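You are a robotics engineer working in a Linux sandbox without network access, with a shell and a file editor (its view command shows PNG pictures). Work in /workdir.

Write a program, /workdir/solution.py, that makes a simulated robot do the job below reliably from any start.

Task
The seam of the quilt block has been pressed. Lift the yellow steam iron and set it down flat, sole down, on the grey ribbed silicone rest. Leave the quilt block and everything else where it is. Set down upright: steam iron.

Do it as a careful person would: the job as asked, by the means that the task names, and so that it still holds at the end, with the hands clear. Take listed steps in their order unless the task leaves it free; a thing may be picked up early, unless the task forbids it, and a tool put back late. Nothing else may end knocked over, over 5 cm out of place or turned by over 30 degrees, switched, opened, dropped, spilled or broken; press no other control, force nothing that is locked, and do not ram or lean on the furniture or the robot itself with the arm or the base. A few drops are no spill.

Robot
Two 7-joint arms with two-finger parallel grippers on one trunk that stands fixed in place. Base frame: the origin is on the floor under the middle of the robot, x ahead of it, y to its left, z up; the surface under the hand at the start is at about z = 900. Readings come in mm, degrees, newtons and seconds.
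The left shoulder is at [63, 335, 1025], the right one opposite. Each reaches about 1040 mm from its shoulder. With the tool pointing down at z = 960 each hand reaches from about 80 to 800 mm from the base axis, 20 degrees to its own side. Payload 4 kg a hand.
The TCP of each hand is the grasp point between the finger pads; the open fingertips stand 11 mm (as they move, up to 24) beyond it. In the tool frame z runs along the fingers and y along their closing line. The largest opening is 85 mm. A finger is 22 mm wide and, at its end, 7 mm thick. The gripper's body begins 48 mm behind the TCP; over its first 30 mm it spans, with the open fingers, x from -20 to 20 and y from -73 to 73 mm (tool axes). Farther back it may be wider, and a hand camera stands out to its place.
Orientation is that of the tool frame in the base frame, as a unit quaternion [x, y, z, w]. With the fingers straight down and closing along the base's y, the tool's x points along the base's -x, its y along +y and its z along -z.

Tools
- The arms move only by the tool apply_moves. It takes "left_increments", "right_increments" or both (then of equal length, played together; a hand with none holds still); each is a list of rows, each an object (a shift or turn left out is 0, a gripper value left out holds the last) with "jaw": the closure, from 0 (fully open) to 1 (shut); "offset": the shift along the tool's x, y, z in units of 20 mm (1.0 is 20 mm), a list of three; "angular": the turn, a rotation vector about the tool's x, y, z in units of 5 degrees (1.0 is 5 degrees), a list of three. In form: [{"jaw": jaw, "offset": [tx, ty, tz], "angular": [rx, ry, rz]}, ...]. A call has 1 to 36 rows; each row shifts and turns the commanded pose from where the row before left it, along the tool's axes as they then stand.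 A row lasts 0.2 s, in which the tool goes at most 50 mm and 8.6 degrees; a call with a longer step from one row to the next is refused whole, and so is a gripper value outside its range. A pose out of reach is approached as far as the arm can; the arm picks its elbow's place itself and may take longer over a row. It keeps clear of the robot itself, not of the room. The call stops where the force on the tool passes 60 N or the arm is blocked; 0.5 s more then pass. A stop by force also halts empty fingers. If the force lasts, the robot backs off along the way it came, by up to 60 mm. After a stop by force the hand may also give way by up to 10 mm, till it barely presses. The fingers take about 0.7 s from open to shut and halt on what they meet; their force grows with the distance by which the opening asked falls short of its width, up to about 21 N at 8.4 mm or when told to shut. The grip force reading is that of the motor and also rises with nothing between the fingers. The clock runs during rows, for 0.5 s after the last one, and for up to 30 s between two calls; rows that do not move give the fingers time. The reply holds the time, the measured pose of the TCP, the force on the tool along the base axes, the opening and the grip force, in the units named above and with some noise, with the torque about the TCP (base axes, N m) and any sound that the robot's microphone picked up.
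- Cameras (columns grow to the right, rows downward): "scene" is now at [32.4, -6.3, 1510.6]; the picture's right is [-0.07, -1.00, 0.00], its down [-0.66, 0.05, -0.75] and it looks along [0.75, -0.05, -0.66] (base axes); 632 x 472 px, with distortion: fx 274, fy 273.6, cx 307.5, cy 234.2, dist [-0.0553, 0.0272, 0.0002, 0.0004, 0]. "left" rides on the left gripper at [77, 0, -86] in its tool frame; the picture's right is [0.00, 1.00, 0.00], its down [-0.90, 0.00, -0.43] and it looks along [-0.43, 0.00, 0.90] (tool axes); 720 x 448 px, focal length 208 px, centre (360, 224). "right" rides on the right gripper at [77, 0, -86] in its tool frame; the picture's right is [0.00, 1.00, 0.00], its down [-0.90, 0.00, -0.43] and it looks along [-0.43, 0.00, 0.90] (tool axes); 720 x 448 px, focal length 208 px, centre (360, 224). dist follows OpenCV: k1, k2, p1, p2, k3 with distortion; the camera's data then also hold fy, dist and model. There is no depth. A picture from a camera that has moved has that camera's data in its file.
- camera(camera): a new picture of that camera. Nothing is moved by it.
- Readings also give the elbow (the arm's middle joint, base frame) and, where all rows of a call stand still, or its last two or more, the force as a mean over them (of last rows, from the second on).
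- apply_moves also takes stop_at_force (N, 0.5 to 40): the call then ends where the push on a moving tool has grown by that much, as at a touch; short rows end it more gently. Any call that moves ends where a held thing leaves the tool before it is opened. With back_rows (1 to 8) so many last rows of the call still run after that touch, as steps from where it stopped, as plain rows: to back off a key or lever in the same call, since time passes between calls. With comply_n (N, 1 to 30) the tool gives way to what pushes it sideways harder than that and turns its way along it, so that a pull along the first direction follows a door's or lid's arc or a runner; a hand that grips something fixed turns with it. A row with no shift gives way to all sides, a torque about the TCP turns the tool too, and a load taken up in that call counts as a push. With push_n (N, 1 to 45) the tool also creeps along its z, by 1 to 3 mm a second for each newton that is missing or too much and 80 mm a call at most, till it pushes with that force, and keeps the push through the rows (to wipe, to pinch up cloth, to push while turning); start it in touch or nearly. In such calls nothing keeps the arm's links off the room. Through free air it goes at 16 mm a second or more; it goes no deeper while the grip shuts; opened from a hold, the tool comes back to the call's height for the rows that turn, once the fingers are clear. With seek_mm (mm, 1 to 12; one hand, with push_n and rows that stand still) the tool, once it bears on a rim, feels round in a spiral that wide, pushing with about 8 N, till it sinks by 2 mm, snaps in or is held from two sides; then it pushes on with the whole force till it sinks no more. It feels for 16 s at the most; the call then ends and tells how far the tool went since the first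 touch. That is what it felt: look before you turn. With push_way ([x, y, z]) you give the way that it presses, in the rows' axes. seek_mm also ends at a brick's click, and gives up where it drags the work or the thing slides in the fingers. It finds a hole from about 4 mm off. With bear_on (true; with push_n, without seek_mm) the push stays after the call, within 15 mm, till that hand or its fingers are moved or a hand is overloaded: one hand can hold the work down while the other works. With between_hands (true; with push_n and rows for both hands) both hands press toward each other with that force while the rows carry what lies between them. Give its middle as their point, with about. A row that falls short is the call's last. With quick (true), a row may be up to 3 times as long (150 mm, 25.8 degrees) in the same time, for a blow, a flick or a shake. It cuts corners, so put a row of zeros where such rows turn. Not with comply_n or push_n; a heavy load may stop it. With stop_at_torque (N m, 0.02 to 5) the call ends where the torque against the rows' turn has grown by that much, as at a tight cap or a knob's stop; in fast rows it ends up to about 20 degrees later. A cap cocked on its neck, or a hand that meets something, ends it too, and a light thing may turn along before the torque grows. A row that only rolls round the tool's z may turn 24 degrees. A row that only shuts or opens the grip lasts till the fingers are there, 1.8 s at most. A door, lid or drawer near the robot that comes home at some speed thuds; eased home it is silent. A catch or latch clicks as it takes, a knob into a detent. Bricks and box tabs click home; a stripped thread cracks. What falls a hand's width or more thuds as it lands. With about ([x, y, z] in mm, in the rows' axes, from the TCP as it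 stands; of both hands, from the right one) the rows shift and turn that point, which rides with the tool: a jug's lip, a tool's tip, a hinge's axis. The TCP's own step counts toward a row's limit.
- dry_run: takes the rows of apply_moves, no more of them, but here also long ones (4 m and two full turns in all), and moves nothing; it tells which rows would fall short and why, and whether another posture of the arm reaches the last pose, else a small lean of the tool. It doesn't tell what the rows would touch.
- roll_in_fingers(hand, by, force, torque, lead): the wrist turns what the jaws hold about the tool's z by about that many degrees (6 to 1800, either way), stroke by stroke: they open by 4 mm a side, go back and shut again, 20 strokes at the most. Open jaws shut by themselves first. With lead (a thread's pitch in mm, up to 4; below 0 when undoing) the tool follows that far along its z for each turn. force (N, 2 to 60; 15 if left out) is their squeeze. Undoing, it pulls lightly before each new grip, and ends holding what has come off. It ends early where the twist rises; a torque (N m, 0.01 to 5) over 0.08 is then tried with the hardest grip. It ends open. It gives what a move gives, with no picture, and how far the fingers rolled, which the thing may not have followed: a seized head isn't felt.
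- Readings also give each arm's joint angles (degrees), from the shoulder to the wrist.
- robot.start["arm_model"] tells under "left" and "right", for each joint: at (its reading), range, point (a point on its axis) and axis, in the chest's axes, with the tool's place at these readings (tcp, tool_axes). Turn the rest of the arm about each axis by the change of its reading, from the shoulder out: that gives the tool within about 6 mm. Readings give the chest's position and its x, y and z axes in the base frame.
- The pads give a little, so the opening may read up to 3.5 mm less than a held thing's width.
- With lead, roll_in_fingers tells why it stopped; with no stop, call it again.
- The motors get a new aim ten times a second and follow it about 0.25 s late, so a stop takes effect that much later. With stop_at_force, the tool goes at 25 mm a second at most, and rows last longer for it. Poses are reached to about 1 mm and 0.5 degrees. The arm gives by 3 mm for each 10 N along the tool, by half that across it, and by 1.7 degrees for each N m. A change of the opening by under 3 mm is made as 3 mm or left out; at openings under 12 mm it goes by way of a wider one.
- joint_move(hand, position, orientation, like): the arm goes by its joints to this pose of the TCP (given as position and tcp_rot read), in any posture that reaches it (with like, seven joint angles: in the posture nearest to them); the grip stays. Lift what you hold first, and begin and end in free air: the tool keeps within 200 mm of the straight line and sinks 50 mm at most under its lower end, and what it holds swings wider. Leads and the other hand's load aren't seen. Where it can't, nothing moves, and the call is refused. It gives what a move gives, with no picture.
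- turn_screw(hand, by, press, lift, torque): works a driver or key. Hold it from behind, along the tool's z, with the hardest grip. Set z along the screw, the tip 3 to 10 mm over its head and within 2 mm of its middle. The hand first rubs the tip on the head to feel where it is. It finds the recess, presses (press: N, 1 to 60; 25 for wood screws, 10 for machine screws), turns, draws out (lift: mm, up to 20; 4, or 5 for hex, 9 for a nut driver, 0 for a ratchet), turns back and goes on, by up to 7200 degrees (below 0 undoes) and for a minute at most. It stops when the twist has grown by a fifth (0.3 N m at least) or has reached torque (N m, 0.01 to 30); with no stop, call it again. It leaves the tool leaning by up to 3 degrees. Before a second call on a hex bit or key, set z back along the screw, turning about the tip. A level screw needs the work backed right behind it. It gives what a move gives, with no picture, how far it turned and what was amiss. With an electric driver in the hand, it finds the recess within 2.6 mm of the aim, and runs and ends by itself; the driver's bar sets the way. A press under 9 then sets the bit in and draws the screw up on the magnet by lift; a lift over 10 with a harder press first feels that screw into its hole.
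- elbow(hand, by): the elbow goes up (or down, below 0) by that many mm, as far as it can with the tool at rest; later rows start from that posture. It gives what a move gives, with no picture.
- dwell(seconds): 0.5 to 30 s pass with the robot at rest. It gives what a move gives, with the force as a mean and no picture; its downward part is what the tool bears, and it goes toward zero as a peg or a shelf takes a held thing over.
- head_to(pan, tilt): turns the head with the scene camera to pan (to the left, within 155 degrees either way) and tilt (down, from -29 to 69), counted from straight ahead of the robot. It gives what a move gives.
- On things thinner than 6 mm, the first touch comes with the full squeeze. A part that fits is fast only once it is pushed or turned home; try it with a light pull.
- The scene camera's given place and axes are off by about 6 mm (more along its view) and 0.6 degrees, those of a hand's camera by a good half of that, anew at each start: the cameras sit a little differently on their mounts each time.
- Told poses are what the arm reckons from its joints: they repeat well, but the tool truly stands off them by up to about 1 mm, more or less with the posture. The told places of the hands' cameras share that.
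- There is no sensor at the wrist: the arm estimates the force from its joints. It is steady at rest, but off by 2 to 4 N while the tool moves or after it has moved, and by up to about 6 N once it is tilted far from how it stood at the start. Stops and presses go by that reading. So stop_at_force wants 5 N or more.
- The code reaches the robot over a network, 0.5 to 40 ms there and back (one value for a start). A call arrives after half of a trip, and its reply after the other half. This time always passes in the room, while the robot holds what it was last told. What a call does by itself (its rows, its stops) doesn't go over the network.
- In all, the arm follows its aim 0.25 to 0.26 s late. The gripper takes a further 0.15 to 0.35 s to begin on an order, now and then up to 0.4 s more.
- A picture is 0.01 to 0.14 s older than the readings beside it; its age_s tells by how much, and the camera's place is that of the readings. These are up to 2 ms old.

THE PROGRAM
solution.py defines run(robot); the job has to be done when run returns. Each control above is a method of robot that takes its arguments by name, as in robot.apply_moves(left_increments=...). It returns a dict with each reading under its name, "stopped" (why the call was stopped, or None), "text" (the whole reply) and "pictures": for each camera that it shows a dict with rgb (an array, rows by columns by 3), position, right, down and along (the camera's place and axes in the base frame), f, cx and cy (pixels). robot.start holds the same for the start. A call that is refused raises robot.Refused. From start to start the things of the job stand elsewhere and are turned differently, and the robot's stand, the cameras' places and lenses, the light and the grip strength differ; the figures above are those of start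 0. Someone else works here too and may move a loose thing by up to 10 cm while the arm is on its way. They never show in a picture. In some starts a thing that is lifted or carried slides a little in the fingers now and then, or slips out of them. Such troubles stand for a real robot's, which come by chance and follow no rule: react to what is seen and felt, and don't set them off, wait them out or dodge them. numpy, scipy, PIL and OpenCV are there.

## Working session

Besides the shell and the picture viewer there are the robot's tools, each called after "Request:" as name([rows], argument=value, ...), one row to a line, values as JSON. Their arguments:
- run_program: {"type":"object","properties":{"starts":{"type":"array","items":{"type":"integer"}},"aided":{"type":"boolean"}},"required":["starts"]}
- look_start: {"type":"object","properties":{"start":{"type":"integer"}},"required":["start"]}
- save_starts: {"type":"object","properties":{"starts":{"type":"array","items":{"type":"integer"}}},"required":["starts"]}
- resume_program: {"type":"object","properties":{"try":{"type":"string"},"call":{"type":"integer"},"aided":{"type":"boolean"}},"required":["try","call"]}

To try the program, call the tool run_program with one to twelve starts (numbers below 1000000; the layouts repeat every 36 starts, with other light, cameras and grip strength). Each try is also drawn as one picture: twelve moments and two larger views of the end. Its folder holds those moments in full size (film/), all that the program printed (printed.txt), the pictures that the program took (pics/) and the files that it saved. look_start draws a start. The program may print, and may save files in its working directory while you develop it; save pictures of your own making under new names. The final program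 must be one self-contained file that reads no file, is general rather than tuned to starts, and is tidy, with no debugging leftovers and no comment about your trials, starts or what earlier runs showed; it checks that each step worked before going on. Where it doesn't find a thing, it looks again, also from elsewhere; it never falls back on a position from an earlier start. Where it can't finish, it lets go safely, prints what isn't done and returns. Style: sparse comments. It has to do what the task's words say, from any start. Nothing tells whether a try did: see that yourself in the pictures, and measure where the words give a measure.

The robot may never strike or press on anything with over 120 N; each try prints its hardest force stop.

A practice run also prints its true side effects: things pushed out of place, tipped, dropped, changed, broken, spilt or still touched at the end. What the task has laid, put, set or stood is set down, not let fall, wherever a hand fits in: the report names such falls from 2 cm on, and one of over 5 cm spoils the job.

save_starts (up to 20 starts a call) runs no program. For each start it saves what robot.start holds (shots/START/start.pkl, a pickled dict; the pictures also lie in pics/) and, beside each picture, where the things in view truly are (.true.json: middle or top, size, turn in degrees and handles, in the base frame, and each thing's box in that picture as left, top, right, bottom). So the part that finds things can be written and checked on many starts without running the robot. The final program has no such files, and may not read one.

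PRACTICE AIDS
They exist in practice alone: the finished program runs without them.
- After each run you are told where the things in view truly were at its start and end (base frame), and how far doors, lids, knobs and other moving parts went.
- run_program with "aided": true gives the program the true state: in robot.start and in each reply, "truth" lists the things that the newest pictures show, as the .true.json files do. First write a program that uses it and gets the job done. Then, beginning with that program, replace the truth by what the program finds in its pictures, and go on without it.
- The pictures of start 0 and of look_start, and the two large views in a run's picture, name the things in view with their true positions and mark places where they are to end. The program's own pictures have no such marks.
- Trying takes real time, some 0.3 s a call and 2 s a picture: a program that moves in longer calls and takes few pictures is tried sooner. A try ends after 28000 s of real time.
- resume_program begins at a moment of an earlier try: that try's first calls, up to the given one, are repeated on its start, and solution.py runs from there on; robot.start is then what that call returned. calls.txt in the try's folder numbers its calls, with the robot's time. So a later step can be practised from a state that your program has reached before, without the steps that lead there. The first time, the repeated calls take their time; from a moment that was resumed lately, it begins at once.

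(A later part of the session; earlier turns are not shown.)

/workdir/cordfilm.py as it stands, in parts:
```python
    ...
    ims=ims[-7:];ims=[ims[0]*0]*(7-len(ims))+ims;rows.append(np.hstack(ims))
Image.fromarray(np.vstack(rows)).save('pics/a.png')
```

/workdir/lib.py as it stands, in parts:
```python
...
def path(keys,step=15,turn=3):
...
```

```bash
cd /workdir; cat solution.py
```

```text
"""Lift the steam iron off the quilt block and set it down flat on its silicone rest.

Lengths are mm, angles degrees. A pose is (x, y, z, yaw, pitch, roll); that of the iron is
taken at the middle of its handle, so a hand with the iron's pose grips it from straight above.
"""
from contextlib import suppress

import cv2
import numpy as np
from scipy.optimize import least_squares
from scipy.spatial.transform import Rotation

TABLE_Z = 900.0
REST_Z = TABLE_Z + 6
REST_HALF = np.array([150.0, 72.5])

# The iron in its own axes (to the nose, to the left, up from the sole).
GRIP = np.array([-19.0, 0, 126])
MIDDLE = np.array([12.0, 0, 0])

# Left halves of its convex parts, each with how yellow it looks.
YELLOW, BEIGE, WHITE = 255, 76, 0
BODY = [
    (YELLOW, [(147, 0, 13), (127, 17, 14), (95, 34, 14), (56, 47, 14), (10, 56, 13), (-52, 59, 13),
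              (-109, 50, 14), (-142, 39, 12), (-147, 0, 19), (-145, 28, 59), (-148, 0, 65),
              (-61, 0, 78), (46, 0, 80), (108, 12, 68), (-51, 51, 53), (39, 44, 45)]),
    (BEIGE, [(-79, 54, 46), (-30, 54, 42), (29, 50, 41), (71, 38, 44), (42, 10, 76), (-51, 8, 77),
             (-10, 43, 57)])]
POST_AND_DIAL = [
    (YELLOW, [(-140, 29, 54), (-104, 35, 62), (-97, 21, 128), (-108, 21, 142), (-142, 22, 135),
              (-149, 7, 132)]),
    (WHITE, [(-146, 0, 144), (-139, 16, 145), (-124, 20, 149), (-110, 16, 151), (-106, 0, 153),
             (-105, 10, 144), (-123, 20, 141), (-140, 10, 141)])]
HANDLE = [
    (YELLOW, [(-102, 12, 117), (-102, 16, 132), (-40, 15, 126), (45, 12, 116), (45, 13, 128),
              (-40, 6, 137)]),
    (YELLOW, [(14, 17, 128), (47, 22, 128), (69, 16, 115), (82, 19, 65), (61, 16, 77), (40, 18, 112)]),
    (BEIGE, [(-88, 14, 137), (-88, 5, 140), (-30, 11, 135), (-30, 3, 138), (16, 13, 134), (14, 6, 136)]),
    (WHITE, [(50, 16, 133), (60, 16, 126)]),
    (WHITE, [(20, 16, 142), (25, 20, 142), (37, 16, 139), (21, 19, 133), (36, 18, 134)])]
FILLER_LID = [
    (WHITE, [(77, 0, 113), (78, 17, 111), (92, 24, 109), (110, 16, 104), (113, 0, 102), (113, 7, 74),
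             (98, 21, 78), (78, 14, 76)])]
HEEL_LABELS = [(WHITE, [(-149, 17, 66), (-149, 17, 88)]), (WHITE, [(-149, 15, 118), (-149, 15, 132)])]

# The outline of an open finger pad as the hand's camera sees it (tool axes).
PAD_EDGE = [(11, 48, 7.1), (11, 41.1, 7.1), (-11, 43, 11.1), (-11, 42.8, -20)]

MIRROR = np.array([1, -1, 1])
UP = np.array([0.0, 0, 1])


def heading(angle):
    return np.array([np.cos(np.radians(angle)), np.sin(np.radians(angle)), 0.0])


def wrap(angle, period=360):
    return (angle + period / 2) % period - period / 2


def turn_of(pose):
    return Rotation.from_euler('ZXY', [pose[3], -pose[5], -pose[4]], degrees=True).as_matrix()


def point_of(iron, point):
    return iron[:3] + turn_of(iron) @ (point - GRIP)


def plane_grid(xs, ys, z):
    x, y = np.meshgrid(xs, ys)
    return np.dstack([x, y, np.full(x.shape, z)])


class Picture:
    """A white-balanced picture that is read at points of the room."""

    def __init__(self, data):
        self.data = data
        self.eye = np.array(data['position'], float)
        self.error = (8.0, 8.0) if 'dist' in data else (2.5, 2.5)
        rgb = cv2.GaussianBlur(data['rgb'].astype(np.float32), (0, 0), 0.6)
        some = rgb.reshape(-1, 3)[::7]
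        top = some.max(1)
        pale = (top < 250) & (some.min(1) > 0.7 * top)
        pale &= top >= np.median(top[pale])
        cast = np.median(some[pale] / some[pale].mean(1, keepdims=True), 0)
        red, green, blue = (rgb / cast).astype(np.float32).transpose(2, 0, 1)
        white = np.float32(np.percentile(green, 85))
        self.warmth = (red - blue) / (red + 8)
        hue = (green - blue) / np.maximum(red - blue, 1)
        warmth, ochre = (cv2.GaussianBlur(layer, (0, 0), 1.2) for layer in (self.warmth, self.warmth * hue))
        wood = ((warmth > 0.25) & (warmth < 0.44) & (ochre < 0.555 * warmth)).astype(np.uint8)
        wood = cv2.dilate(cv2.medianBlur(wood, 5), np.ones((3, 3)))
        self.yellow = np.clip((self.warmth - 0.1) / 0.35, 0, 1) * np.clip((hue - 0.44) / 0.08, 0, 1)
        self.light = green / white
        self.black = np.clip((0.58 - np.maximum(red, green) / white) / 0.2, 0, 1)
        self.unhidden = ((cv2.erode(red, np.ones((3, 3))) > 0.27 * white) & (wood == 0)).astype(np.float32)

    def read(self, layer, points):
        d = self.data
        ray = points - self.eye
        depth = np.maximum(ray @ d['along'], 1e-3)
        x, y = np.clip(ray @ d['right'] / depth, -3, 3), np.clip(ray @ d['down'] / depth, -3, 3)
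        k1, k2, p1, p2, k3 = d.get('dist', [0] * 5)
        r = x * x + y * y
        gain = 1 + k1 * r + k2 * r ** 2 + k3 * r ** 3
        column = d['f'] * (x * gain + 2 * p1 * x * y + p2 * (r + 2 * x * x)) + d['cx'] - 0.5
        row = d.get('fy', d['f']) * (y * gain + p1 * (r + 2 * y * y) + 2 * p2 * x * y) + d['cy'] - 0.5
        return cv2.remap(layer, column.astype(np.float32), row.astype(np.float32), cv2.INTER_LINEAR)


def mount_error(picture, tcp, axes):
    """How far a hand's camera sits off its told place (tool axes), judged by its open finger pads."""
    edge = np.vstack([np.linspace(*PAD_EDGE[i:i + 2], count + 2)[1:-1] for i, count in enumerate((6, 10, 14))])
    points = np.array([edge, edge * MIRROR])
    error = np.zeros(3)
    for blur in (5, 2.5, 1.2):
        blurred = cv2.GaussianBlur(picture.black, (0, 0), blur)

        def off_edge(shift):
            return picture.read(blurred, tcp + (points - shift) @ axes.T).ravel() - 0.5

        def slopes(shift):
            return np.transpose([off_edge(shift + d) - off_edge(shift - d) for d in np.eye(3) / 2])

        fit = least_squares(off_edge, error, slopes, loss='soft_l1', f_scale=0.1)
        error = fit.x
    return error if np.median(np.abs(fit.fun)) < 0.2 and np.linalg.norm(error) < 20 else np.zeros(3)


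class IronView:
    """The part of a picture round a pose of the iron, to be compared with a painting of it."""
    SIZE = 220

    def __init__(self, picture, iron):
        self.eye = picture.eye
        sight = point_of(iron, 70 * UP) - self.eye
        distance = np.linalg.norm(sight)
        right = np.cross(picture.data['down'], sight)
        self.axes = np.array([v / np.linalg.norm(v) for v in (right, np.cross(sight, right), sight)])
        self.focal = np.sqrt(max(distance ** 2 - 1e4, 1e4)) / 2
        ticks = (np.arange(self.SIZE) - (self.SIZE - 1) / 2) / self.focal
        points = self.eye + 100 * plane_grid(ticks, ticks, 1.0) @ self.axes
        self.yellow = picture.read(picture.yellow, points)
        self.unhidden = picture.read(picture.unhidden, points)

    def paint(self, iron):
        turn = turn_of(iron)
        eye = turn.T @ (self.eye - iron[:3]) + GRIP
        far_side = MIRROR ** int(eye[1] > 0)
        parts = [(tint, half * side) for side in (far_side, far_side * MIRROR) for tint, half in BODY]
        for group in sorted((POST_AND_DIAL + HEEL_LABELS * int(eye[0] < -170), HANDLE, FILLER_LID),
                            key=lambda group: -abs(np.mean(group[0][1], 0)[0] - eye[0])):
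            parts += [(tint, np.vstack([half, half * MIRROR])) for tint, half in group]
        canvas = np.zeros((2 * self.SIZE, 2 * self.SIZE), np.uint8)
        for tint, corners in parts:
            seen = (corners - eye) @ (self.axes @ turn).T
            pixels = seen[:, :2] / np.maximum(seen[:, 2:], 5) * 2 * self.focal + self.SIZE - 0.5
            cv2.fillConvexPoly(canvas, cv2.convexHull((pixels * 16).astype(np.int32)), tint, cv2.LINE_AA, 4)
        return cv2.resize(canvas, (self.SIZE, self.SIZE), interpolation=cv2.INTER_AREA) / np.float32(255)

    def misfit(self, iron, blur):
        stride = int(blur)
        difference = (self.paint(iron) - self.yellow) * self.unhidden
        return cv2.GaussianBlur(difference, (0, 0), blur)[::stride, ::stride].ravel()

    def fit(self, guess, doubt, blurs):
        iron, prior = guess.copy(), 1 / np.array(doubt, float) ** 2
        for blur in blurs:
            steps = blur * np.array([0.5, 0.5, 0.5, 0.3, 0.3, 0.5])
            for _ in range(7):
                misfit = self.misfit(iron, blur)
                slopes = np.array([(self.misfit(iron + d, blur) - self.misfit(iron - d, blur)) / (2 * d.sum())
                                   for d in np.diag(steps)])
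                weighted = slopes * int(blur) ** 2 / (1 + (misfit / 0.3) ** 2)
                change = np.linalg.solve(weighted @ slopes.T + np.diag(prior),
                                         weighted @ misfit + prior * (iron - guess))
                iron -= change
                if np.abs(change / steps).max() < 0.15:
                    break
        return iron

    def likeness(self, iron):
        painted = self.paint(iron)
        judged = (cv2.dilate(painted, np.ones((13, 13))) > 0.1) & (self.unhidden > 0.5)
        if painted[judged].sum() < 0.25 * painted.sum() or self.yellow[judged].std() < 0.05:
            return 0.0
        return np.corrcoef(painted[judged], self.yellow[judged])[0, 1]


def track_iron(picture, guess, likeness=0.68, doubt=(10, 10, 10, 5, 5, 3)):
    """The iron's pose if the picture shows it near the guess, else None."""
    iron = IronView(picture, guess).fit(guess, doubt, (6, 3))
    view = IronView(picture, iron)
    iron = view.fit(iron, doubt, (1.5,))
    return iron if view.likeness(iron) > likeness else None


def search_iron(picture):
    """The iron's pose, wherever it stands on the table, else None."""
    grid = plane_grid(np.arange(150, 1150, 5.0), np.arange(-700, 700, 5.0), TABLE_Z + 80)
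    yellow = picture.read(picture.yellow * picture.unhidden, grid)
    blobs = cv2.GaussianBlur(yellow, (0, 0), 14) - cv2.GaussianBlur(yellow, (0, 0), 35)
    for _ in range(4):
        row, column = np.unravel_index(blobs.argmax(), blobs.shape)
        cv2.circle(blobs, (int(column), int(row)), 30, -1, -1)
        guesses = [np.r_[grid[row, column] + 60 * UP, yaw, 0, 0] for yaw in range(-150, 210, 30)]
        view = IronView(picture, guesses[0])
        fits = [view.fit(guess, (20, 20, 3, 10, 0.5, 0.5), (10, 5)) for guess in guesses]
        iron = track_iron(picture, max(fits, key=view.likeness), 0.8)
        if iron is not None:
            return iron
    return None


def mat_and_table(picture, points):
    """How much the points look like the dark grey mat, and like the bare table."""
    light, grey = picture.read(picture.light, points), np.abs(picture.read(picture.warmth, points)) < 0.13
    light = light / max(np.percentile(light, 85), 0.3)
    return grey * (light > 0.24) * np.clip((0.76 - light) / 0.1, 0, 1), grey * np.clip((light - 0.7) / 0.1, 0, 1)


def search_rest(picture, centre, radius):
    """The likeliest (x, y, yaw) of a dark mat with bare table round it."""
    ticks = np.arange(-radius - 190, radius + 191, 5.0)
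    grid = plane_grid(centre[0] + ticks, centre[1] + ticks, REST_Z)
    mat, table = np.float32(mat_and_table(picture, grid))
    local = plane_grid(np.arange(-190, 191, 5.0), np.arange(-190, 191, 5.0), 0.0)
    best, rest = -np.inf, None
    for yaw in range(-180, 0, 3):
        out = np.maximum(np.abs(local @ heading(yaw)) - REST_HALF[0], np.abs(local @ heading(yaw + 90)) - REST_HALF[1])
        rim = np.where(np.abs(out) < 20, -np.sign(out), 0).astype(np.float32)
        score = (cv2.matchTemplate(mat, rim + np.float32(0.2) * (out < 0) - (out > 0) * np.abs(rim), cv2.TM_CCORR)
                 - cv2.matchTemplate(table, (out < 0) + np.float32(0.3) * rim, cv2.TM_CCORR))
        row, column = np.unravel_index(score.argmax(), score.shape)
        if score[row, column] > best:
            best, rest = score[row, column], np.r_[grid[row + 38, column + 38, :2], yaw]
    return rest


def rest_edges(picture, rest):
    """Points (x, y, side) near the outline of the rest where mat meets table."""
    found = []
    for side in range(4):
        normal, tangent = heading(rest[2] + 90 * side), heading(rest[2] + 90 * side + 90)
        middle = np.r_[rest[:2], REST_Z] + REST_HALF[side % 2] * normal
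        if (picture.eye - middle) @ normal > 0:
            middle[2] = TABLE_Z
        span = REST_HALF[1 - side % 2] - 20
        points = middle + plane_grid(np.arange(-24.0, 25), np.arange(-span, span, 5), 0.0) @ [normal, tangent, UP]
        light, warmth = picture.read(picture.light, points), picture.read(picture.warmth, points)
        for line, level, warm in zip(points, light, warmth):
            at = int(np.argmax(level[10:] - level[:-10]))
            inner, outer = level[at], level[at + 10]
            if outer > 0.55 and 0.25 < inner / outer < 0.8 and np.abs(warm[at:at + 11]).max() < 0.15:
                share = np.clip((level[at:at + 11] - inner) / (outer - inner), 0, 1)
                x, y, _ = line[at] + normal * (10.5 - share.sum())
                found.append((x, y, side))
    return np.array(found).reshape(-1, 3)


def fit_rest(pictures, guess, again=True):
    """The rest's pose near the guess, and how many edge points bear it out on each side."""
    edges = [rest_edges(picture, guess) for picture in pictures]
    owner = np.concatenate([np.full(len(points), i) for i, points in enumerate(edges)])
    points, sides = np.vstack(edges)[:, :2], np.vstack(edges)[:, 2].astype(int)
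    doubts = np.array([(*picture.error, 0.008) for picture in pictures])
    sights = np.array([guess[:2] - picture.eye[:2] for picture in pictures])
    sights = (sights / np.linalg.norm(sights, axis=1, keepdims=True))[owner]

    def gaps(values):
        # Each camera may see the table a little shifted, along and across its sight, and scaled.
        errors = (values[3:].reshape(-1, 3) * doubts)[owner]
        shifts = errors[:, :1] * sights + errors[:, 1:2] * sights[:, ::-1] * [-1, 1]
        normals = np.array([heading(values[2] + 90 * side)[:2] for side in range(4)])[sides]
        outward = ((points - shifts - values[:2]) * normals).sum(1)
        return outward - REST_HALF[sides % 2] * (1 + errors[:, 2])

    fit = np.r_[guess, np.zeros(doubts.size)]
    for width in (10, 6, 4, 3, 2, 2):
        weights = 0.5 / (1 + (gaps(fit) / width) ** 2)
        fit = least_squares(lambda v: np.r_[weights * gaps(v), (v[:3] - guess) / 30, v[3:]], fit).x
    if again:
        return fit_rest(pictures, fit[:3], False)
    return fit[:3], np.bincount(sides[np.abs(gaps(fit)) < 3], minlength=4)


def track_rest(pictures, guess):
    """The rest's (x, y, yaw) if it still lies about where it did, else None."""
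    rest, support = fit_rest(pictures, guess)
    near = np.linalg.norm((rest - guess)[:2]) < 25 and abs(rest[2] - guess[2]) < 5
    return rest if near and support[::2].sum() >= 8 and support[1::2].sum() >= 24 else None


def lies_at(pictures, rest):
    """Whether what shows of the rest's edges beside the iron bears out that it still lies there."""
    seen, support = fit_rest(pictures, rest)
    along, across = (abs((seen - rest)[:2] @ heading(rest[2] + turn)[:2]) for turn in (0, 90))
    return support[1::2].sum() >= 20 and along < 20 and across < 12 and abs(seen[2] - rest[2]) < 4
< truncated lines 300-501 >
...ption):
    """The iron has to be put down and gripped anew."""


def place_on(rest):
    """The pose of the iron when it stands on the rest, with its cord away from the robot."""
    turn = turn_of(np.r_[0, 0, 0, rest[2], 0, 0])
    return np.r_[np.r_[rest[:2], REST_Z] + turn @ (GRIP - MIDDLE), rest[2], 0, 0]


def first_found(results):
    return next((result for result in results if result is not None), None)


def align(pictures, iron):
    """Set each camera right by where it sees the iron, so that the rest is measured against that."""
    for picture in pictures:
        seen = track_iron(picture, iron)
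        if seen is not None and np.linalg.norm((seen - iron)[:3]) < 35:
            picture.eye, picture.error = picture.eye + (iron - seen)[:3], (5.0, 1.5)
    return pictures


class Job:
    def __init__(self, robot):
        self.robot = robot
        readings = dict(robot.start)
        self.left, self.right = Hand(robot, readings, 'left'), Hand(robot, readings, 'right')
        self.rest = self.origin = None
        self.crossed = self.on_cord = False

    @property
    def lane(self):
        """The lane's x: just beyond the rest, and clear of the board that the iron stood on."""
        return np.clip(self.rest[0] + 105, self.origin[0] - LANE_BACK - 45, self.origin[0] - LANE_BACK)

    def picture(self):
        return Picture(self.robot.camera(camera='scene')['pictures']['scene'])

    def other(self, hand):
        return self.left if hand is self.right else self.right

    def stand_by(self, hand, clear_of=None):
        """Keep the hand off its own end of the rest, with its camera on it."""
        x, y, yaw = (350, -130 * hand.sign, -90) if self.rest is None else self.rest
        centre, outward = np.array([x, y, CLEAR_Z]), hand.sign * heading(yaw)
        distance = 280 if clear_of is None else max(280, (clear_of[:3] - centre) @ outward + 240)
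        position = centre + distance * outward + 90 * heading(yaw + 90)
        return hand.travel(np.r_[position, yaw + 90 + 90 * hand.sign, 45, 15 * hand.sign])

    def views(self, hands):
        """Pictures of the table, from more and more places."""
        for pan, tilt in ((0, 48), (-25, 42), (25, 42), (0, 60)):
            self.robot.head_to(pan=pan, tilt=tilt)
            yield self.picture()
        self.robot.head_to(pan=0, tilt=48)
        for hand in hands:
            yield hand.picture()

    def look_for(self, name, finder, hands):
        for picture in self.views(hands):
            found = finder(picture)
            if found is not None:
                return found
        raise Trouble(f'the {name} is nowhere to be seen')

    def look_for_rest(self, hands):
        self.rest = self.look_for('rest', lambda picture: find_rest([picture], (450, 50), 450), hands)

    def follow_rest(self, pictures):
        """Find the rest again, where it was or near that; False if it doesn't show well enough."""
        rest = track_rest(pictures, self.rest)
        if rest is None:
            rest = find_rest(pictures, self.rest, 140)
        if rest is not None:
            self.rest = rest
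        return rest is not None

    def is_placed(self, iron):
        """Whether the iron stands flat and squarely on the rest."""
        if np.linalg.norm((iron - place_on(self.rest))[:2]) > 45:
            return False
        pictures = [self.picture(), self.left.picture(), self.right.picture()]
        seen = [pose for pose in (track_iron(picture, iron) for picture in pictures) if pose is not None]
        iron = np.mean(seen or [iron], 0)
        iron[2] = REST_Z + GRIP[2]
        if not self.follow_rest(align(pictures, iron)):
            return False
        miss = iron - place_on(self.rest)
        along, across, _ = turn_of(iron).T @ miss[:3]
        square = abs(along) < 15 and abs(across) < 10 and abs(wrap(miss[3])) < 4
        self.on_cord = square and np.hypot(*miss[4:]) > 1.6
        return square and not self.on_cord

    def landing(self, hand, goal):
        """The hand pose, leaning anew or falling short along the rest if the arm can't bear it there."""
        for short in range(0, 600, 5):
            position = goal[:3] + short * hand.sign * heading(goal[3])
            position[0] = min(position[0], max(goal[0], self.lane))
            pose = hand.leaning(position, goal[3], goal[5])
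            for pose in [np.r_[pose[:4], goal[4:]]] * (short == 0) + [pose]:
                if hand.bears(pose) and hand.reaches(pose) and hand.reaches(shifted(pose, 30 * UP)):
                    return pose
        return hand.leaning([self.lane - 60, hand.shoulder[1], goal[2]], LANE_YAW, 0)

    def plan_grasp(self, iron, hands):
        """The hand and grasp with which the iron gets nearest to its place."""
        goal, plans = place_on(self.rest), []
        for hand in hands:
            for roll in range(-36, 38, 2):
                lean = np.r_[0, 0, 0, 0, hand.leaning(iron[:3], iron[3], roll)[4:]]
                grasp = pose_from(point_of(iron, GRIP - 4 * UP), turn_of(iron) @ turn_of(lean), hand.bearing(iron))
                if not hand.reaches(grasp) or abs(grasp[3] - hand.bearing(grasp)) > 160:
                    continue
                if hand is self.left and not (hand.bears(grasp) and iron[1] > -60 and iron[3] < -20):
                    continue
                landing = self.landing(hand, np.r_[goal[:4], lean[4], 0])
                cost = np.linalg.norm((landing - goal)[:3]) + 8 * abs(landing[3] - goal[3]) + abs(roll)
                cost += hand.strain(grasp)[2] + 40 * (not hand.reaches(backed_off(grasp, 40)))
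                plans.append((cost, hand, grasp))
        if not plans or np.hypot(*iron[4:]) > 35:
            raise Trouble("the iron's handle is out of reach")
        return min(plans, key=lambda plan: plan[0])[1:]

    def sight(self, hand, iron, tolerance):
        """The iron's pose from close by, or None if it is no longer where it was."""
        for camera in (hand, self):
            seen = track_iron(camera.picture(), iron)
            if seen is not None:
                return seen if np.linalg.norm((seen - iron)[:2]) < tolerance else None
        return None

    def pick(self, iron):
        """Grip the handle; returns the hand that holds it, or None."""
        hand, grasp = self.plan_grasp(iron, (self.left, self.right))
        if not (self.stand_by(self.other(hand), iron) and hand.approach(backed_off(grasp, 100))):
            return None
        iron = self.sight(hand, iron, 45)
        if iron is None:
            return None
        if np.linalg.norm((iron - self.origin)[:2]) < 40:
            self.origin = iron
        _, grasp = self.plan_grasp(iron, (hand,))
        if (hand.move([backed_off(grasp, 60)], step=15)
                and hand.move([grasp], step=10, exact=True, stop_at_force=15)
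                and self.sight(hand, iron, 14) is not None and hand.grip()):
            return hand
        hand.release()
        return None

    def held_iron(self, hand):
        """The iron's pose in the fingers, where it may have swung or slid."""
        pose, scene, close = hand.pose(), self.picture(), hand.picture()
        guesses = [np.r_[pose[:3] + 4 * UP, pose[3], pitch, 0] for pitch in (0, -12, 12, -24, 24)]
        # The scene camera tells the angles best, the hand's camera the place.
        afar = first_found(track_iron(scene, guess, 0.8) for guess in guesses)
        if afar is None:
            iron = first_found(track_iron(close, guess) for guess in guesses)
        else:
            guesses = [np.r_[pose[:3] + 4 * UP, afar[3:]]]
            iron = track_iron(close, guesses[0], 0.6, (10, 10, 10, 0.01, 0.01, 0.01))
        if iron is None or np.linalg.norm((iron - pose)[:3]) > 60:
            return guesses[0]
        if (pose - iron)[:3] @ turn_of(iron)[:, 2] > MOST_SLIDE:
            raise Interrupted
        closing = tool_axes(pose)[:, 1]
        return shifted(iron, closing * (closing @ (pose - iron)[:3]))

    def check_hold(self, hand):
        """Feel for the iron's weight, and look at it if that is missing."""
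        if not hand.holds():
            raise Interrupted
        if hand.reading('wrist_force')[2] > -0.6 * IRON_WEIGHT:
            self.held_iron(hand)

    def carry(self, hand, poses):
        if not hand.move(poses, step=15, turn=5, stretch=4, check=lambda: self.check_hold(hand)):
            raise Interrupted

    def lift(self, hand):
        """Take the weight, draw the iron in to where the arm can bear it, and raise it."""
        start = shifted(hand.pose(), 10 * UP)
        near = start.copy()
        while not hand.bears(near) and near[0] > 300:
            near[0] -= 5
        raised = shifted(near, [-30 * (near[0] < start[0]), 0, 12])
        if not hand.move([start, near, raised], step=8, exact=True):
            raise Interrupted
        self.check_hold(hand)

    def swing(self, hand):
        """Turn the iron into the lane, clear of what stands beside its old place, drawing the cord straight."""
        x, y, _, yaw = self.origin[:4]
        stages = [(190, 0, 0), (250, 50, 0.3), (280, 90, 0.58), (280, 140, 0.81), (x - self.lane, 160, 1)]
        pose = hand.pose()
        way = [hand.leaning([x - back, y - aside, SWING_Z], yaw + share * (LANE_YAW - yaw), pose[5] * (1 - share))
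               for back, aside, share in stages]
        way = [p for p in way if p[3] < pose[3] - 15 or p[0] < pose[0] - 30]
        self.carry(hand, [np.r_[pose[:2], SWING_Z, pose[3:]]] + way)

    def back_off(self, hand):
        """Carry the iron out to the lane to uncover the rest; farther if the cord has to be drawn off it."""
        pose = hand.pose()
        aside = hand.leaning([self.lane, pose[1], max(pose[2], LANE_Z)], LANE_YAW, pose[5])
        aside[4] = pose[4]
        back = hand.within_reach(shifted(aside, [0, -np.clip(pose[1] + 60, 0, 320) * self.on_cord, 0]), True)
        self.stand_by(self.other(hand), back)
        self.carry(hand, [aside, back])

    def hold_at(self, hand, iron, place):
        """The hand's pose that would put the iron, as it now sits in the fingers, in that place."""
        pose, change = hand.pose(), turn_of(place) @ turn_of(iron).T
        return pose_from(place[:3] + change @ (pose - iron)[:3], change @ turn_of(pose), place[3])

    def level(self, hand, iron, lean):
        """Tip the hand till the handle has turned in the fingers to that lean; returns the iron's pose."""
        for _ in range(3):
            pose = hand.pose()
            wanting = lean - self.hold_at(hand, iron, np.r_[iron[:4], 0, 0])[4]
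            if abs(wanting) < 5:
                break
            # The iron tips along with the hand until its weight overcomes the pads' friction.
            lag = np.sign(wanting) * np.clip(np.sign(wanting) * iron[4], 12, 18)
            self.carry(hand, [np.r_[pose[:2], SWING_Z, pose[3], pitch, 0] for pitch in (pose[4], lean + lag)])
            iron = self.held_iron(hand)
        return iron

    def hover(self, hand, iron):
        """The hand's pose with the iron level over the rest, or as near to it as the arm allows."""
        goal = self.hold_at(hand, iron, place_on(self.rest))
        return shifted(np.r_[self.landing(hand, goal)[:4], goal[4:]], HOVER * UP)

    def cross(self, hand, iron):
        """Carry the iron, level and low, along the lane and over the rest."""
        lean = self.landing(hand, self.hold_at(hand, iron, place_on(self.rest)))[4]
        hover = self.hover(hand, self.level(hand, iron, lean))
        pose = hand.pose()
        self.stand_by(self.other(hand), pose)
        height = hover[2] + 5
        way = [np.r_[pose[:2], z, pose[3], hover[4:]] for z in (max(pose[2], height), height)]
        way += [np.r_[self.lane, y, height, LANE_YAW, hover[4:]] for y in (pose[1], hover[1] + 20)]
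        self.carry(hand, way + [hover])
        self.stand_by(self.other(hand), hover)

    def settle(self, hand, trusting=False):
        """Hold the iron squarely over the rest; False if the rest isn't seen beneath it."""
        iron = self.held_iron(hand)
        if trusting or lies_at(align([self.picture(), self.other(hand).picture()], iron), self.rest):
            self.carry(hand, [self.hover(hand, iron)])
            return True
        return False

    def bring_over(self, hand):
        """Carry the iron over the rest, wherever that now is."""
        observer, last_seen = self.other(hand), None
        near = np.linalg.norm((hand.pose() - place_on(self.rest))[:2]) < 130
        # A small correction skips the lane, but not twice running.
        shortcut, self.crossed = near and self.crossed and not self.on_cord, False
        if shortcut:
            self.carry(hand, [self.hover(hand, self.held_iron(hand))])
            if self.settle(hand):
                return
        for _ in range(4):
            self.back_off(hand)
            iron = self.held_iron(hand)
            if not self.follow_rest(align([self.picture(), observer.picture()], iron)):
                self.look_for_rest([observer])
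                self.robot.head_to(pan=0, tilt=48)
            self.cross(hand, iron)
            self.crossed = True
            if self.settle(hand, last_seen is not None and np.abs(last_seen - self.rest).max() < 12):
                return
            last_seen = self.rest
        raise Trouble('the rest does not stay in one place')

    def deliver(self, hand):
        """Take the iron as far toward the rest as this grip allows and put it down; returns its pose if seen."""
        try:
            with suppress(Interrupted):
                self.lift(hand)
                if hand.pose()[3] > -45:
                    self.swing(hand)
                self.bring_over(hand)
        finally:
            pose = hand.pose()
            hand.set_down()
        return self.sight(hand, np.r_[pose[:2], REST_Z + GRIP[2] + 8, pose[3], 0, 0], 80)

    def do(self):
        hands, iron = (self.left, self.right), None
        for attempts_left in range(14, -1, -1):
            if iron is None or np.linalg.norm((iron - place_on(self.rest))[:2]) < 30:
                for hand in hands:
                    self.stand_by(hand)
                if self.rest is None:
                    self.look_for_rest(hands)
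                iron = self.look_for('iron', search_iron, hands)
                if self.origin is None:
                    self.origin = iron
                if self.is_placed(iron):
                    return
            hand = self.pick(iron) if attempts_left else None
            iron = self.deliver(hand) if hand else None
        raise Trouble('the iron would not stand flat and squarely on the rest')


def run(robot):
    try:
        Job(robot).do()
        print('The iron stands flat on its rest.')
    except (Trouble, robot.Refused) as reason:
        print(f'Not done: the iron is not confirmed to stand on its rest, because {reason}.')
```

```bash
cd /workdir; sed -n 298,503p solution.py
```

```text
    along, across = (abs((seen - rest)[:2] @ heading(rest[2] + turn)[:2]) for turn in (0, 90))
    return support[1::2].sum() >= 20 and along < 20 and across < 12 and abs(seen[2] - rest[2]) < 4


def find_rest(pictures, centre, radius):
    """The rest's (x, y, yaw), its yaw pointing to the robot's right, else None."""
    for picture in pictures:
        rest, support = fit_rest(pictures, search_rest(picture, centre, radius))
        # A long side shows no edge where it is hidden or lies over the table's rim.
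        if support[::2].sum() >= 10 and np.sort(support)[1] >= 10 and support.sum() >= 55:
            return rest
    return None


FINGERS_DOWN = np.diag([1.0, -1, -1])
UPPER_ARM, FOREARM, WRIST_TO_TCP = 420.8, 314.4, 309.5
IRON_WEIGHT = 14.5
CLEAR_Z = TABLE_Z + 250


def tool_axes(pose):
    return turn_of(pose) @ FINGERS_DOWN


def pose_from(position, turn, near_yaw):
    yaw, roll, pitch = Rotation.from_matrix(turn).as_euler('ZXY', degrees=True)
    return np.r_[position, near_yaw + wrap(yaw - near_yaw), -pitch, -roll]


def shifted(pose, shift):
    return np.r_[pose[:3] + shift, pose[3:]]


def backed_off(pose, distance):
    return shifted(pose, -distance * tool_axes(pose)[:, 2])


def in_steps(start, poses, step, turn):
    steps = []
    for pose in poses:
        change = pose - start
        count = int(max(np.linalg.norm(change[:3]) / step, np.abs(change[3:]).sum() / turn) + 0.999)
        steps += [start + change * (i + 1) / count for i in range(count)]
        start = pose
    return steps


class Hand:
    def __init__(self, robot, readings, side):
        self.robot, self.readings, self.side = robot, readings, side
        self.sign = 1 if side == 'right' else -1
        self.shoulder = np.add(robot.start['arm_model'][side]['point'][1], robot.start['chest position'])
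        self.loaded = False
        pose = self.pose()
        self.camera_error = mount_error(Picture(robot.start['pictures'][side]), pose[:3], tool_axes(pose))

    def reading(self, name):
        return self.readings[f'{self.side}_{name}']

    def bearing(self, pose):
        return np.degrees(np.arctan2(pose[1] - self.shoulder[1], pose[0] - self.shoulder[0]))

    def pose(self):
        """The hand's pose, its yaw counted through the wrist's range."""
        position = np.array(self.reading('position'), float)
        turn = Rotation.from_quat(self.reading('tcp_rot')).as_matrix() @ FINGERS_DOWN
        return pose_from(position, turn, self.bearing(position) + self.sign * (self.reading('joint angles')[6] + 5))

    def picture(self):
        picture = Picture(self.robot.camera(camera=self.side)['pictures'][self.side])
        picture.eye += tool_axes(self.pose()) @ self.camera_error
        return picture

    def strain(self, pose):
        """Wrist distance, wrist bend, and shoulder torque (N m) when holding the iron."""
        fingers = tool_axes(pose)[:, 2]
        wrist = pose[:3] - WRIST_TO_TCP * fingers - self.shoulder
        distance = np.linalg.norm(wrist)
        out = wrist / distance
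        across = (UP - out[2] * out) / np.hypot(out[0], out[1])
        along = min((UPPER_ARM ** 2 - FOREARM ** 2 + distance ** 2) / (2 * distance), UPPER_ARM)
        elbow = along * out + np.sqrt(UPPER_ARM ** 2 - along ** 2) * across
        bend = np.degrees(np.arccos(np.clip((wrist - elbow) @ fingers / FOREARM, -1, 1)))
        moment = 9.81 * (1.98 * elbow + 3.04 * wrist + 330 * fingers) + IRON_WEIGHT * (pose[:3] - self.shoulder)
        return distance, bend, np.hypot(moment[0], moment[1]) / 1000

    def reaches(self, pose):
        distance, bend, _ = self.strain(pose)
        return distance < 720 and bend < 112

    def bears(self, pose):
        return self.strain(pose)[2] < 34.5

    def within_reach(self, pose, loaded):
        """The pose, drawn toward the shoulder as far as the arm needs it."""
        for _ in range(100):
            if self.reaches(pose) and (not loaded or self.bears(pose)):
                break
            pose = shifted(pose, -3 * heading(self.bearing(backed_off(pose, WRIST_TO_TCP))))
        return np.r_[pose[:3], self.bearing(pose) + np.clip(pose[3] - self.bearing(pose), -162, 162), pose[4:]]

    def leaning(self, position, yaw, roll):
        """A hand pose over the handle whose fingers lean away from the shoulder."""
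        bearing = self.bearing(position)
        yaw = np.clip(yaw, bearing - 158, bearing + 158)
        return np.r_[position, yaw, np.clip(45 * np.cos(np.radians(yaw - bearing)), -27, 29), roll]

    def relaxed(self, pose):
        """The pose with its fingers down, or leaning outward if it is far from the shoulder."""
        lean = np.clip((np.linalg.norm((pose[:3] - self.shoulder)[:2]) - 480) / 5, 0, 30)
        return np.r_[pose[:4], lean * heading(pose[3] - self.bearing(pose))[:2]]

    def move(self, poses, step=35, turn=8, exact=False, stretch=30, check=None, **options):
        """Go through the poses, so many steps at a time; False if the arm was stopped or fell behind."""
        way = in_steps(self.pose(), poses, step, turn)
        if not exact:
            way = in_steps(self.pose(), [self.within_reach(p, self.loaded) for p in way], 1.3 * step, turn)
        for first in range(0, len(way), stretch):
            rows, pose = [], self.pose()
            for goal in in_steps(pose, way[first:first + stretch], 45, 8.4):
                axes = tool_axes(pose)
                spin = Rotation.from_matrix(axes.T @ tool_axes(goal)).as_rotvec(degrees=True)
                rows.append({'offset': (axes.T @ (goal - pose)[:3] / 20).tolist(), 'angular': (spin / 5).tolist()})
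                pose = goal
            self.play(rows, **options)
            miss = self.pose() - pose
            if self.readings['stopped'] or np.linalg.norm(miss[:3]) > 20 or np.abs(miss[3:]).max() > 5:
                return False
            if check:
                check()
        return True

    def play(self, rows, **options):
        self.readings.update(self.robot.apply_moves(**{f'{self.side}_increments': rows}, **options))

    def untwist(self):
        """Bring a shoulder that has wound itself over backward into its usual posture."""
        angles = self.reading('joint angles')
        if angles[1] < -10:
            with suppress(self.robot.Refused):
                self.readings.update(self.robot.joint_move(
                    hand=self.side, position=self.reading('position'), orientation=self.reading('tcp_rot'),
                    like=[0, 30, 0, 70, 0, 95, angles[6]]))

    def travel(self, goal):
        """Go to the goal with empty fingers, high and on the robot's side of the table."""
        goal = self.within_reach(goal, False)
        for _ in range(3):
            pose = self.pose()
            gap = np.abs(goal - pose)
            if gap.max() < 12:
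                return True
            way = [goal]
            if gap[:3].max() > 90 or gap[3] > 30:
                ends = [np.r_[min(p[0], 540), p[1], max(p[2], CLEAR_Z), p[3:]] for p in (pose, goal)]
                between = [self.relaxed(p) for p in np.linspace(*ends, 2 + int(gap[3] // 40))[1:-1]]
                way = [np.r_[pose[:2], max(pose[2], CLEAR_Z - 30), pose[3:]], ends[0], *between, ends[1], goal]
            if self.move(way):
                return True
        return False

    def approach(self, goal):
        """Travel to a pose from which to grasp, in a posture that leaves the arm free to carry."""
        gap = np.abs(goal - self.pose())
        if gap[:3].max() < 90 and gap[3] < 30 and self.reading('joint angles')[1] > -10:
            return self.travel(goal)
        if not self.travel(self.relaxed(np.r_[min(goal[0], 540), goal[1], CLEAR_Z + 20, goal[3:]])):
            return False
        self.untwist()
        return self.move([np.r_[goal[:2], max(goal[2], CLEAR_Z - 30), goal[3:]], goal])

    def grip(self):
        self.play([{'jaw': 1}, {}])
        self.loaded = True
        return self.holds()

    def holds(self):
        return self.loaded and 28 < self.reading('grip_width') < 42

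    def set_down(self):
        """Lower what the fingers hold until its weight is borne, and let go."""
        if self.holds():
            pose = self.pose()
            self.move([np.r_[pose[:2], TABLE_Z + GRIP[2] - 35, pose[3:]]], step=3, exact=True, stop_at_force=14)
        self.release()

    def release(self):
        self.play([{'jaw': 0}, {}])
        self.loaded = False
        self.move([backed_off(self.pose(), 80)], step=15)


# The iron travels along a lane just in front of the pressing board, and crosses to the rest from there.
# Its cord then trails behind the rest instead of curling under the sole.
LANE_BACK, LANE_YAW = 288, -98
LANE_Z, SWING_Z = TABLE_Z + 160, TABLE_Z + 185
HOVER, MOST_SLIDE = 15, 14


class Trouble(Exception):
    """The job can't go on."""


class Interrupted(Exception):
    """The iron has to be put down and gripped anew."""
```

```bash
cd /workdir; for d in runs/029_*; do echo $d $(wc -l < $d/calls.txt) "$(cat $d/printed.txt | tr '\n' '|')"; done; cat runs/029_start1018/calls.txt | cut -c1-200
```

```text
runs/029_start1000 60 The iron stands flat on its rest.|
runs/029_start1003 63 The iron stands flat on its rest.|
runs/029_start1006 65 The iron stands flat on its rest.|
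runs/029_start1009 94 The iron stands flat on its rest.|
runs/029_start1012 71 The iron stands flat on its rest.|
runs/029_start1015 87 The iron stands flat on its rest.|
runs/029_start1018 88 The iron stands flat on its rest.|
runs/029_start1021 67 The iron stands flat on its rest.|
runs/029_start1024 60 The iron stands flat on its rest.|
runs/029_start1027 88 The iron stands flat on its rest.|
runs/029_start1030 98 The iron stands flat on its rest.|
runs/029_start1033 88 The iron stands flat on its rest.|
1 4.6 s apply_moves
2 9.2 s apply_moves
3 10.3 s head_to
4 10.3 s camera
5 11.6 s head_to
6 11.6 s camera
7 15.2 s apply_moves
8 18.3 s apply_moves
9 21.2 s apply_moves
10 21.2 s camera
11 23.3 s apply_moves
12 26.2 s apply_moves
13 26.2 s camera
14 28.4 s apply_moves
15 33.2 s apply_moves
16 34.6 s apply_moves
17 36.7 s apply_moves
18 38.8 s apply_moves
19 40.9 s apply_moves
20 42.3 s apply_moves
21 43.8 s apply_moves
22 45.1 s apply_moves
23 46.6 s apply_moves
24 47.9 s apply_moves
25 50.0 s apply_moves
26 51.3 s apply_moves
27 52.7 s apply_moves
28 53.4 s apply_moves
29 54.2 s apply_moves
30 54.2 s camera
31 54.3 s camera
32 54.5 s camera
33 54.6 s camera
34 56.2 s apply_moves
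35 57.3 s apply_moves
36 57.4 s camera
37 57.4 s camera
38 59.1 s apply_moves
39 60.4 s apply_moves
40 61.8 s apply_moves
41 63.1 s apply_moves
42 64.6 s apply_moves
43 65.9 s apply_moves
44 68.0 s apply_moves
45 69.5 s apply_moves
46 71.6 s apply_moves
47 73.7 s apply_moves
48 75.0 s apply_moves
49 76.5 s apply_moves
50 77.8 s apply_moves
51 77.9 s camera
52 78.0 s camera
53 78.2 s camera
54 78.3 s camera
55 79.4 s apply_moves
56 81.9 s apply_moves
57 84.9 s apply_moves
58 86.6 s apply_moves
59 86.7 s camera
60 93.5 s apply_moves
61 98.1 s apply_moves
62 100.8 s apply_moves
63 102.4 s apply_moves
64 102.4 s camera
65 103.7 s apply_moves
66 106.6 s apply_moves
67 106.7 s camera
68 109.2 s apply_moves
69 110.7 s apply_moves
70 110.8 s camera
71 110.8 s camera
72 112.4 s apply_moves
73 113.1 s apply_moves
74 113.2 s camera
75 113.2 s camera
76 113.5 s camera
77 113.6 s camera
78 114.8 s apply_moves
79 116.8 s apply_moves
80 118.6 s apply_moves
81 120.3 s apply_moves
82 120.3 s camera
83 123.6 s apply_moves
84 124.6 s head_to
85 124.7 s camera
86 129.0 s camera
87 129.1 s camera
88 129.2 s camera
```

View /workdir/runs/029_start1018/film.png

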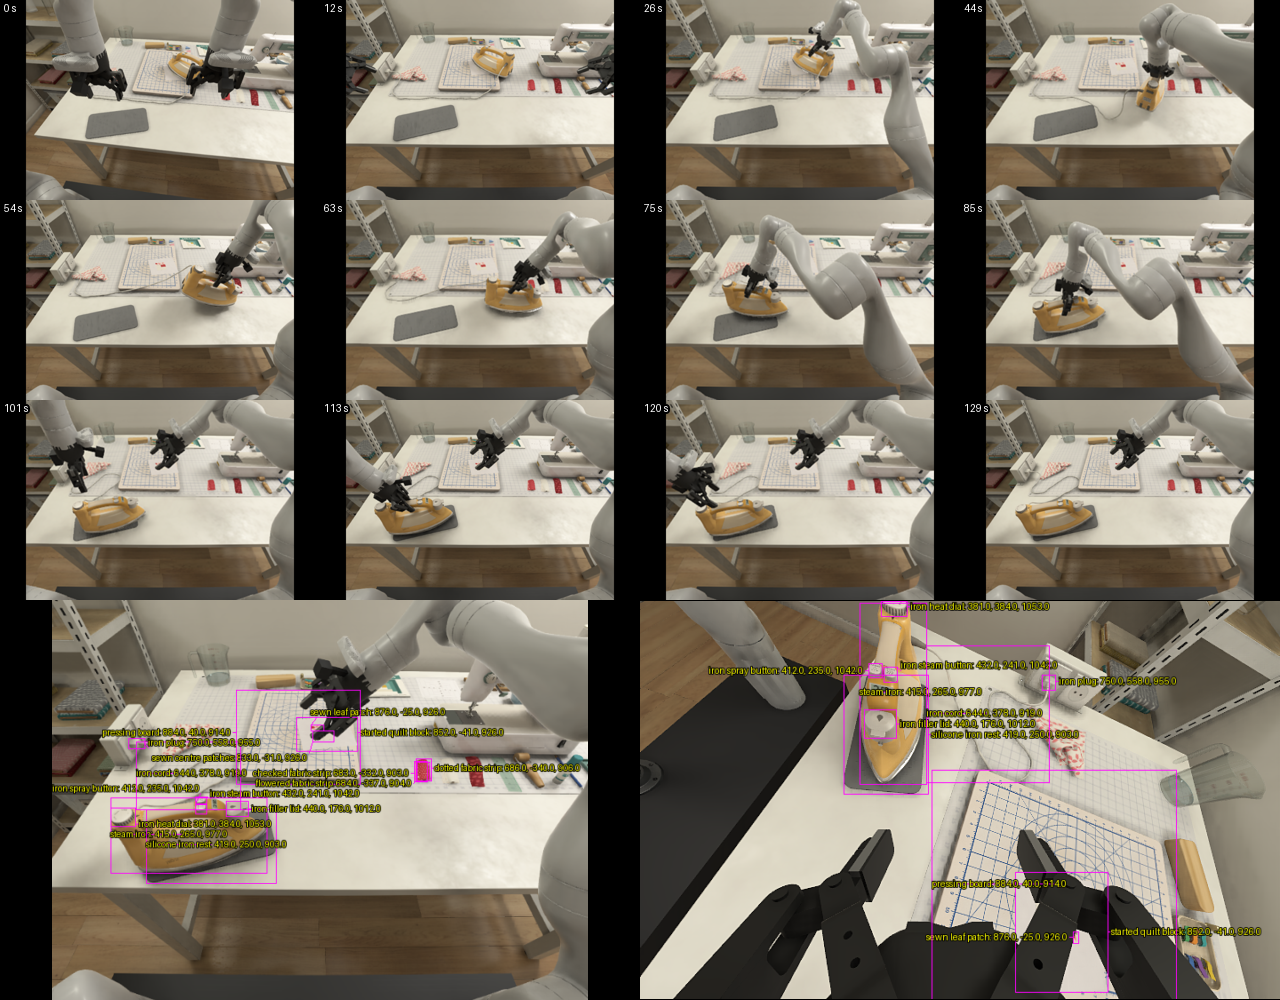

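```bash
cd /workdir; cat > ba.py <<'EOF'
import sys, glob, json, numpy as np, cv2
from PIL import Image, ImageDraw
def rectify(path, xs, ys, z=905):
    d=json.load(open(path.replace('.png','.json')))
    im=np.array(Image.open(path).convert('RGB'))
    Y,X=np.meshgrid(ys,xs)
    P=np.dstack([X,Y,np.full(X.shape,z)])-np.array(d['position'])
    dep=P@np.array(d['along']); x=P@np.array(d['right'])/dep; y=P@np.array(d['down'])/dep
    k1,k2,p1,p2,k3=d.get('dist',[0]*5); r=x*x+y*y; g=1+k1*r+k2*r*r
    c=d['f']*(x*g+2*p1*x*y+p2*(r+2*x*x))+d['cx']-.5
    rr=d.get('fy',d['f'])*(y*g+p1*(r+2*y*y)+2*p2*x*y)+d['cy']-.5
    return cv2.remap(im,c.astype(np.float32),rr.astype(np.float32),cv2.INTER_CUBIC)
runs=sys.argv[2:]
xs=np.arange(1100,250,-2.5); ys=np.arange(650,-300,-2.5)
tiles=[]
for r in runs:
    d=glob.glob(f'runs/{sys.argv[1]}_start{r}')[0]
    sc=sorted(glob.glob(d+'/pics/*_scene.png'))
    a=rectify(sc[1],xs,ys); b=rectify(sc[-1],xs,ys)
    t=Image.fromarray(np.hstack([a,b])); ImageDraw.Draw(t).text((4,4),r,fill=(255,0,0))
    tiles.append(np.array(t))
if len(tiles)%2: tiles.append(np.zeros_like(tiles[0]))
Image.fromarray(np.vstack([np.hstack(tiles[i:i+2]) for i in range(0,len(tiles),2)])).save('pics/a.png')
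EOF
cat runs/029_start1018/pics/005_scene.json | head -c 600; python3 ba.py 029 1000 1003 1006 1009 1012 1015; cp pics/a.png pics/ba1.png; python3 ba.py 029 1018 1021 1024 1027 1030 1033; cp pics/a.png pics/ba2.png
```

```text
{"position": [26.6, -0.2, 1500.2], "right": [-0.0016, -1.0, 0.0], "down": [-0.7438, 0.0012, -0.6684], "along": [0.6684, -0.0011, -0.7438], "f": 342.2, "cx": 307.5, "cy": 234.2, "fy": 341.7, "dist": [-0.0553, 0.0272, 0.0002, 0.0004, 0], "model": "radial", "age_s": 0.041}
```

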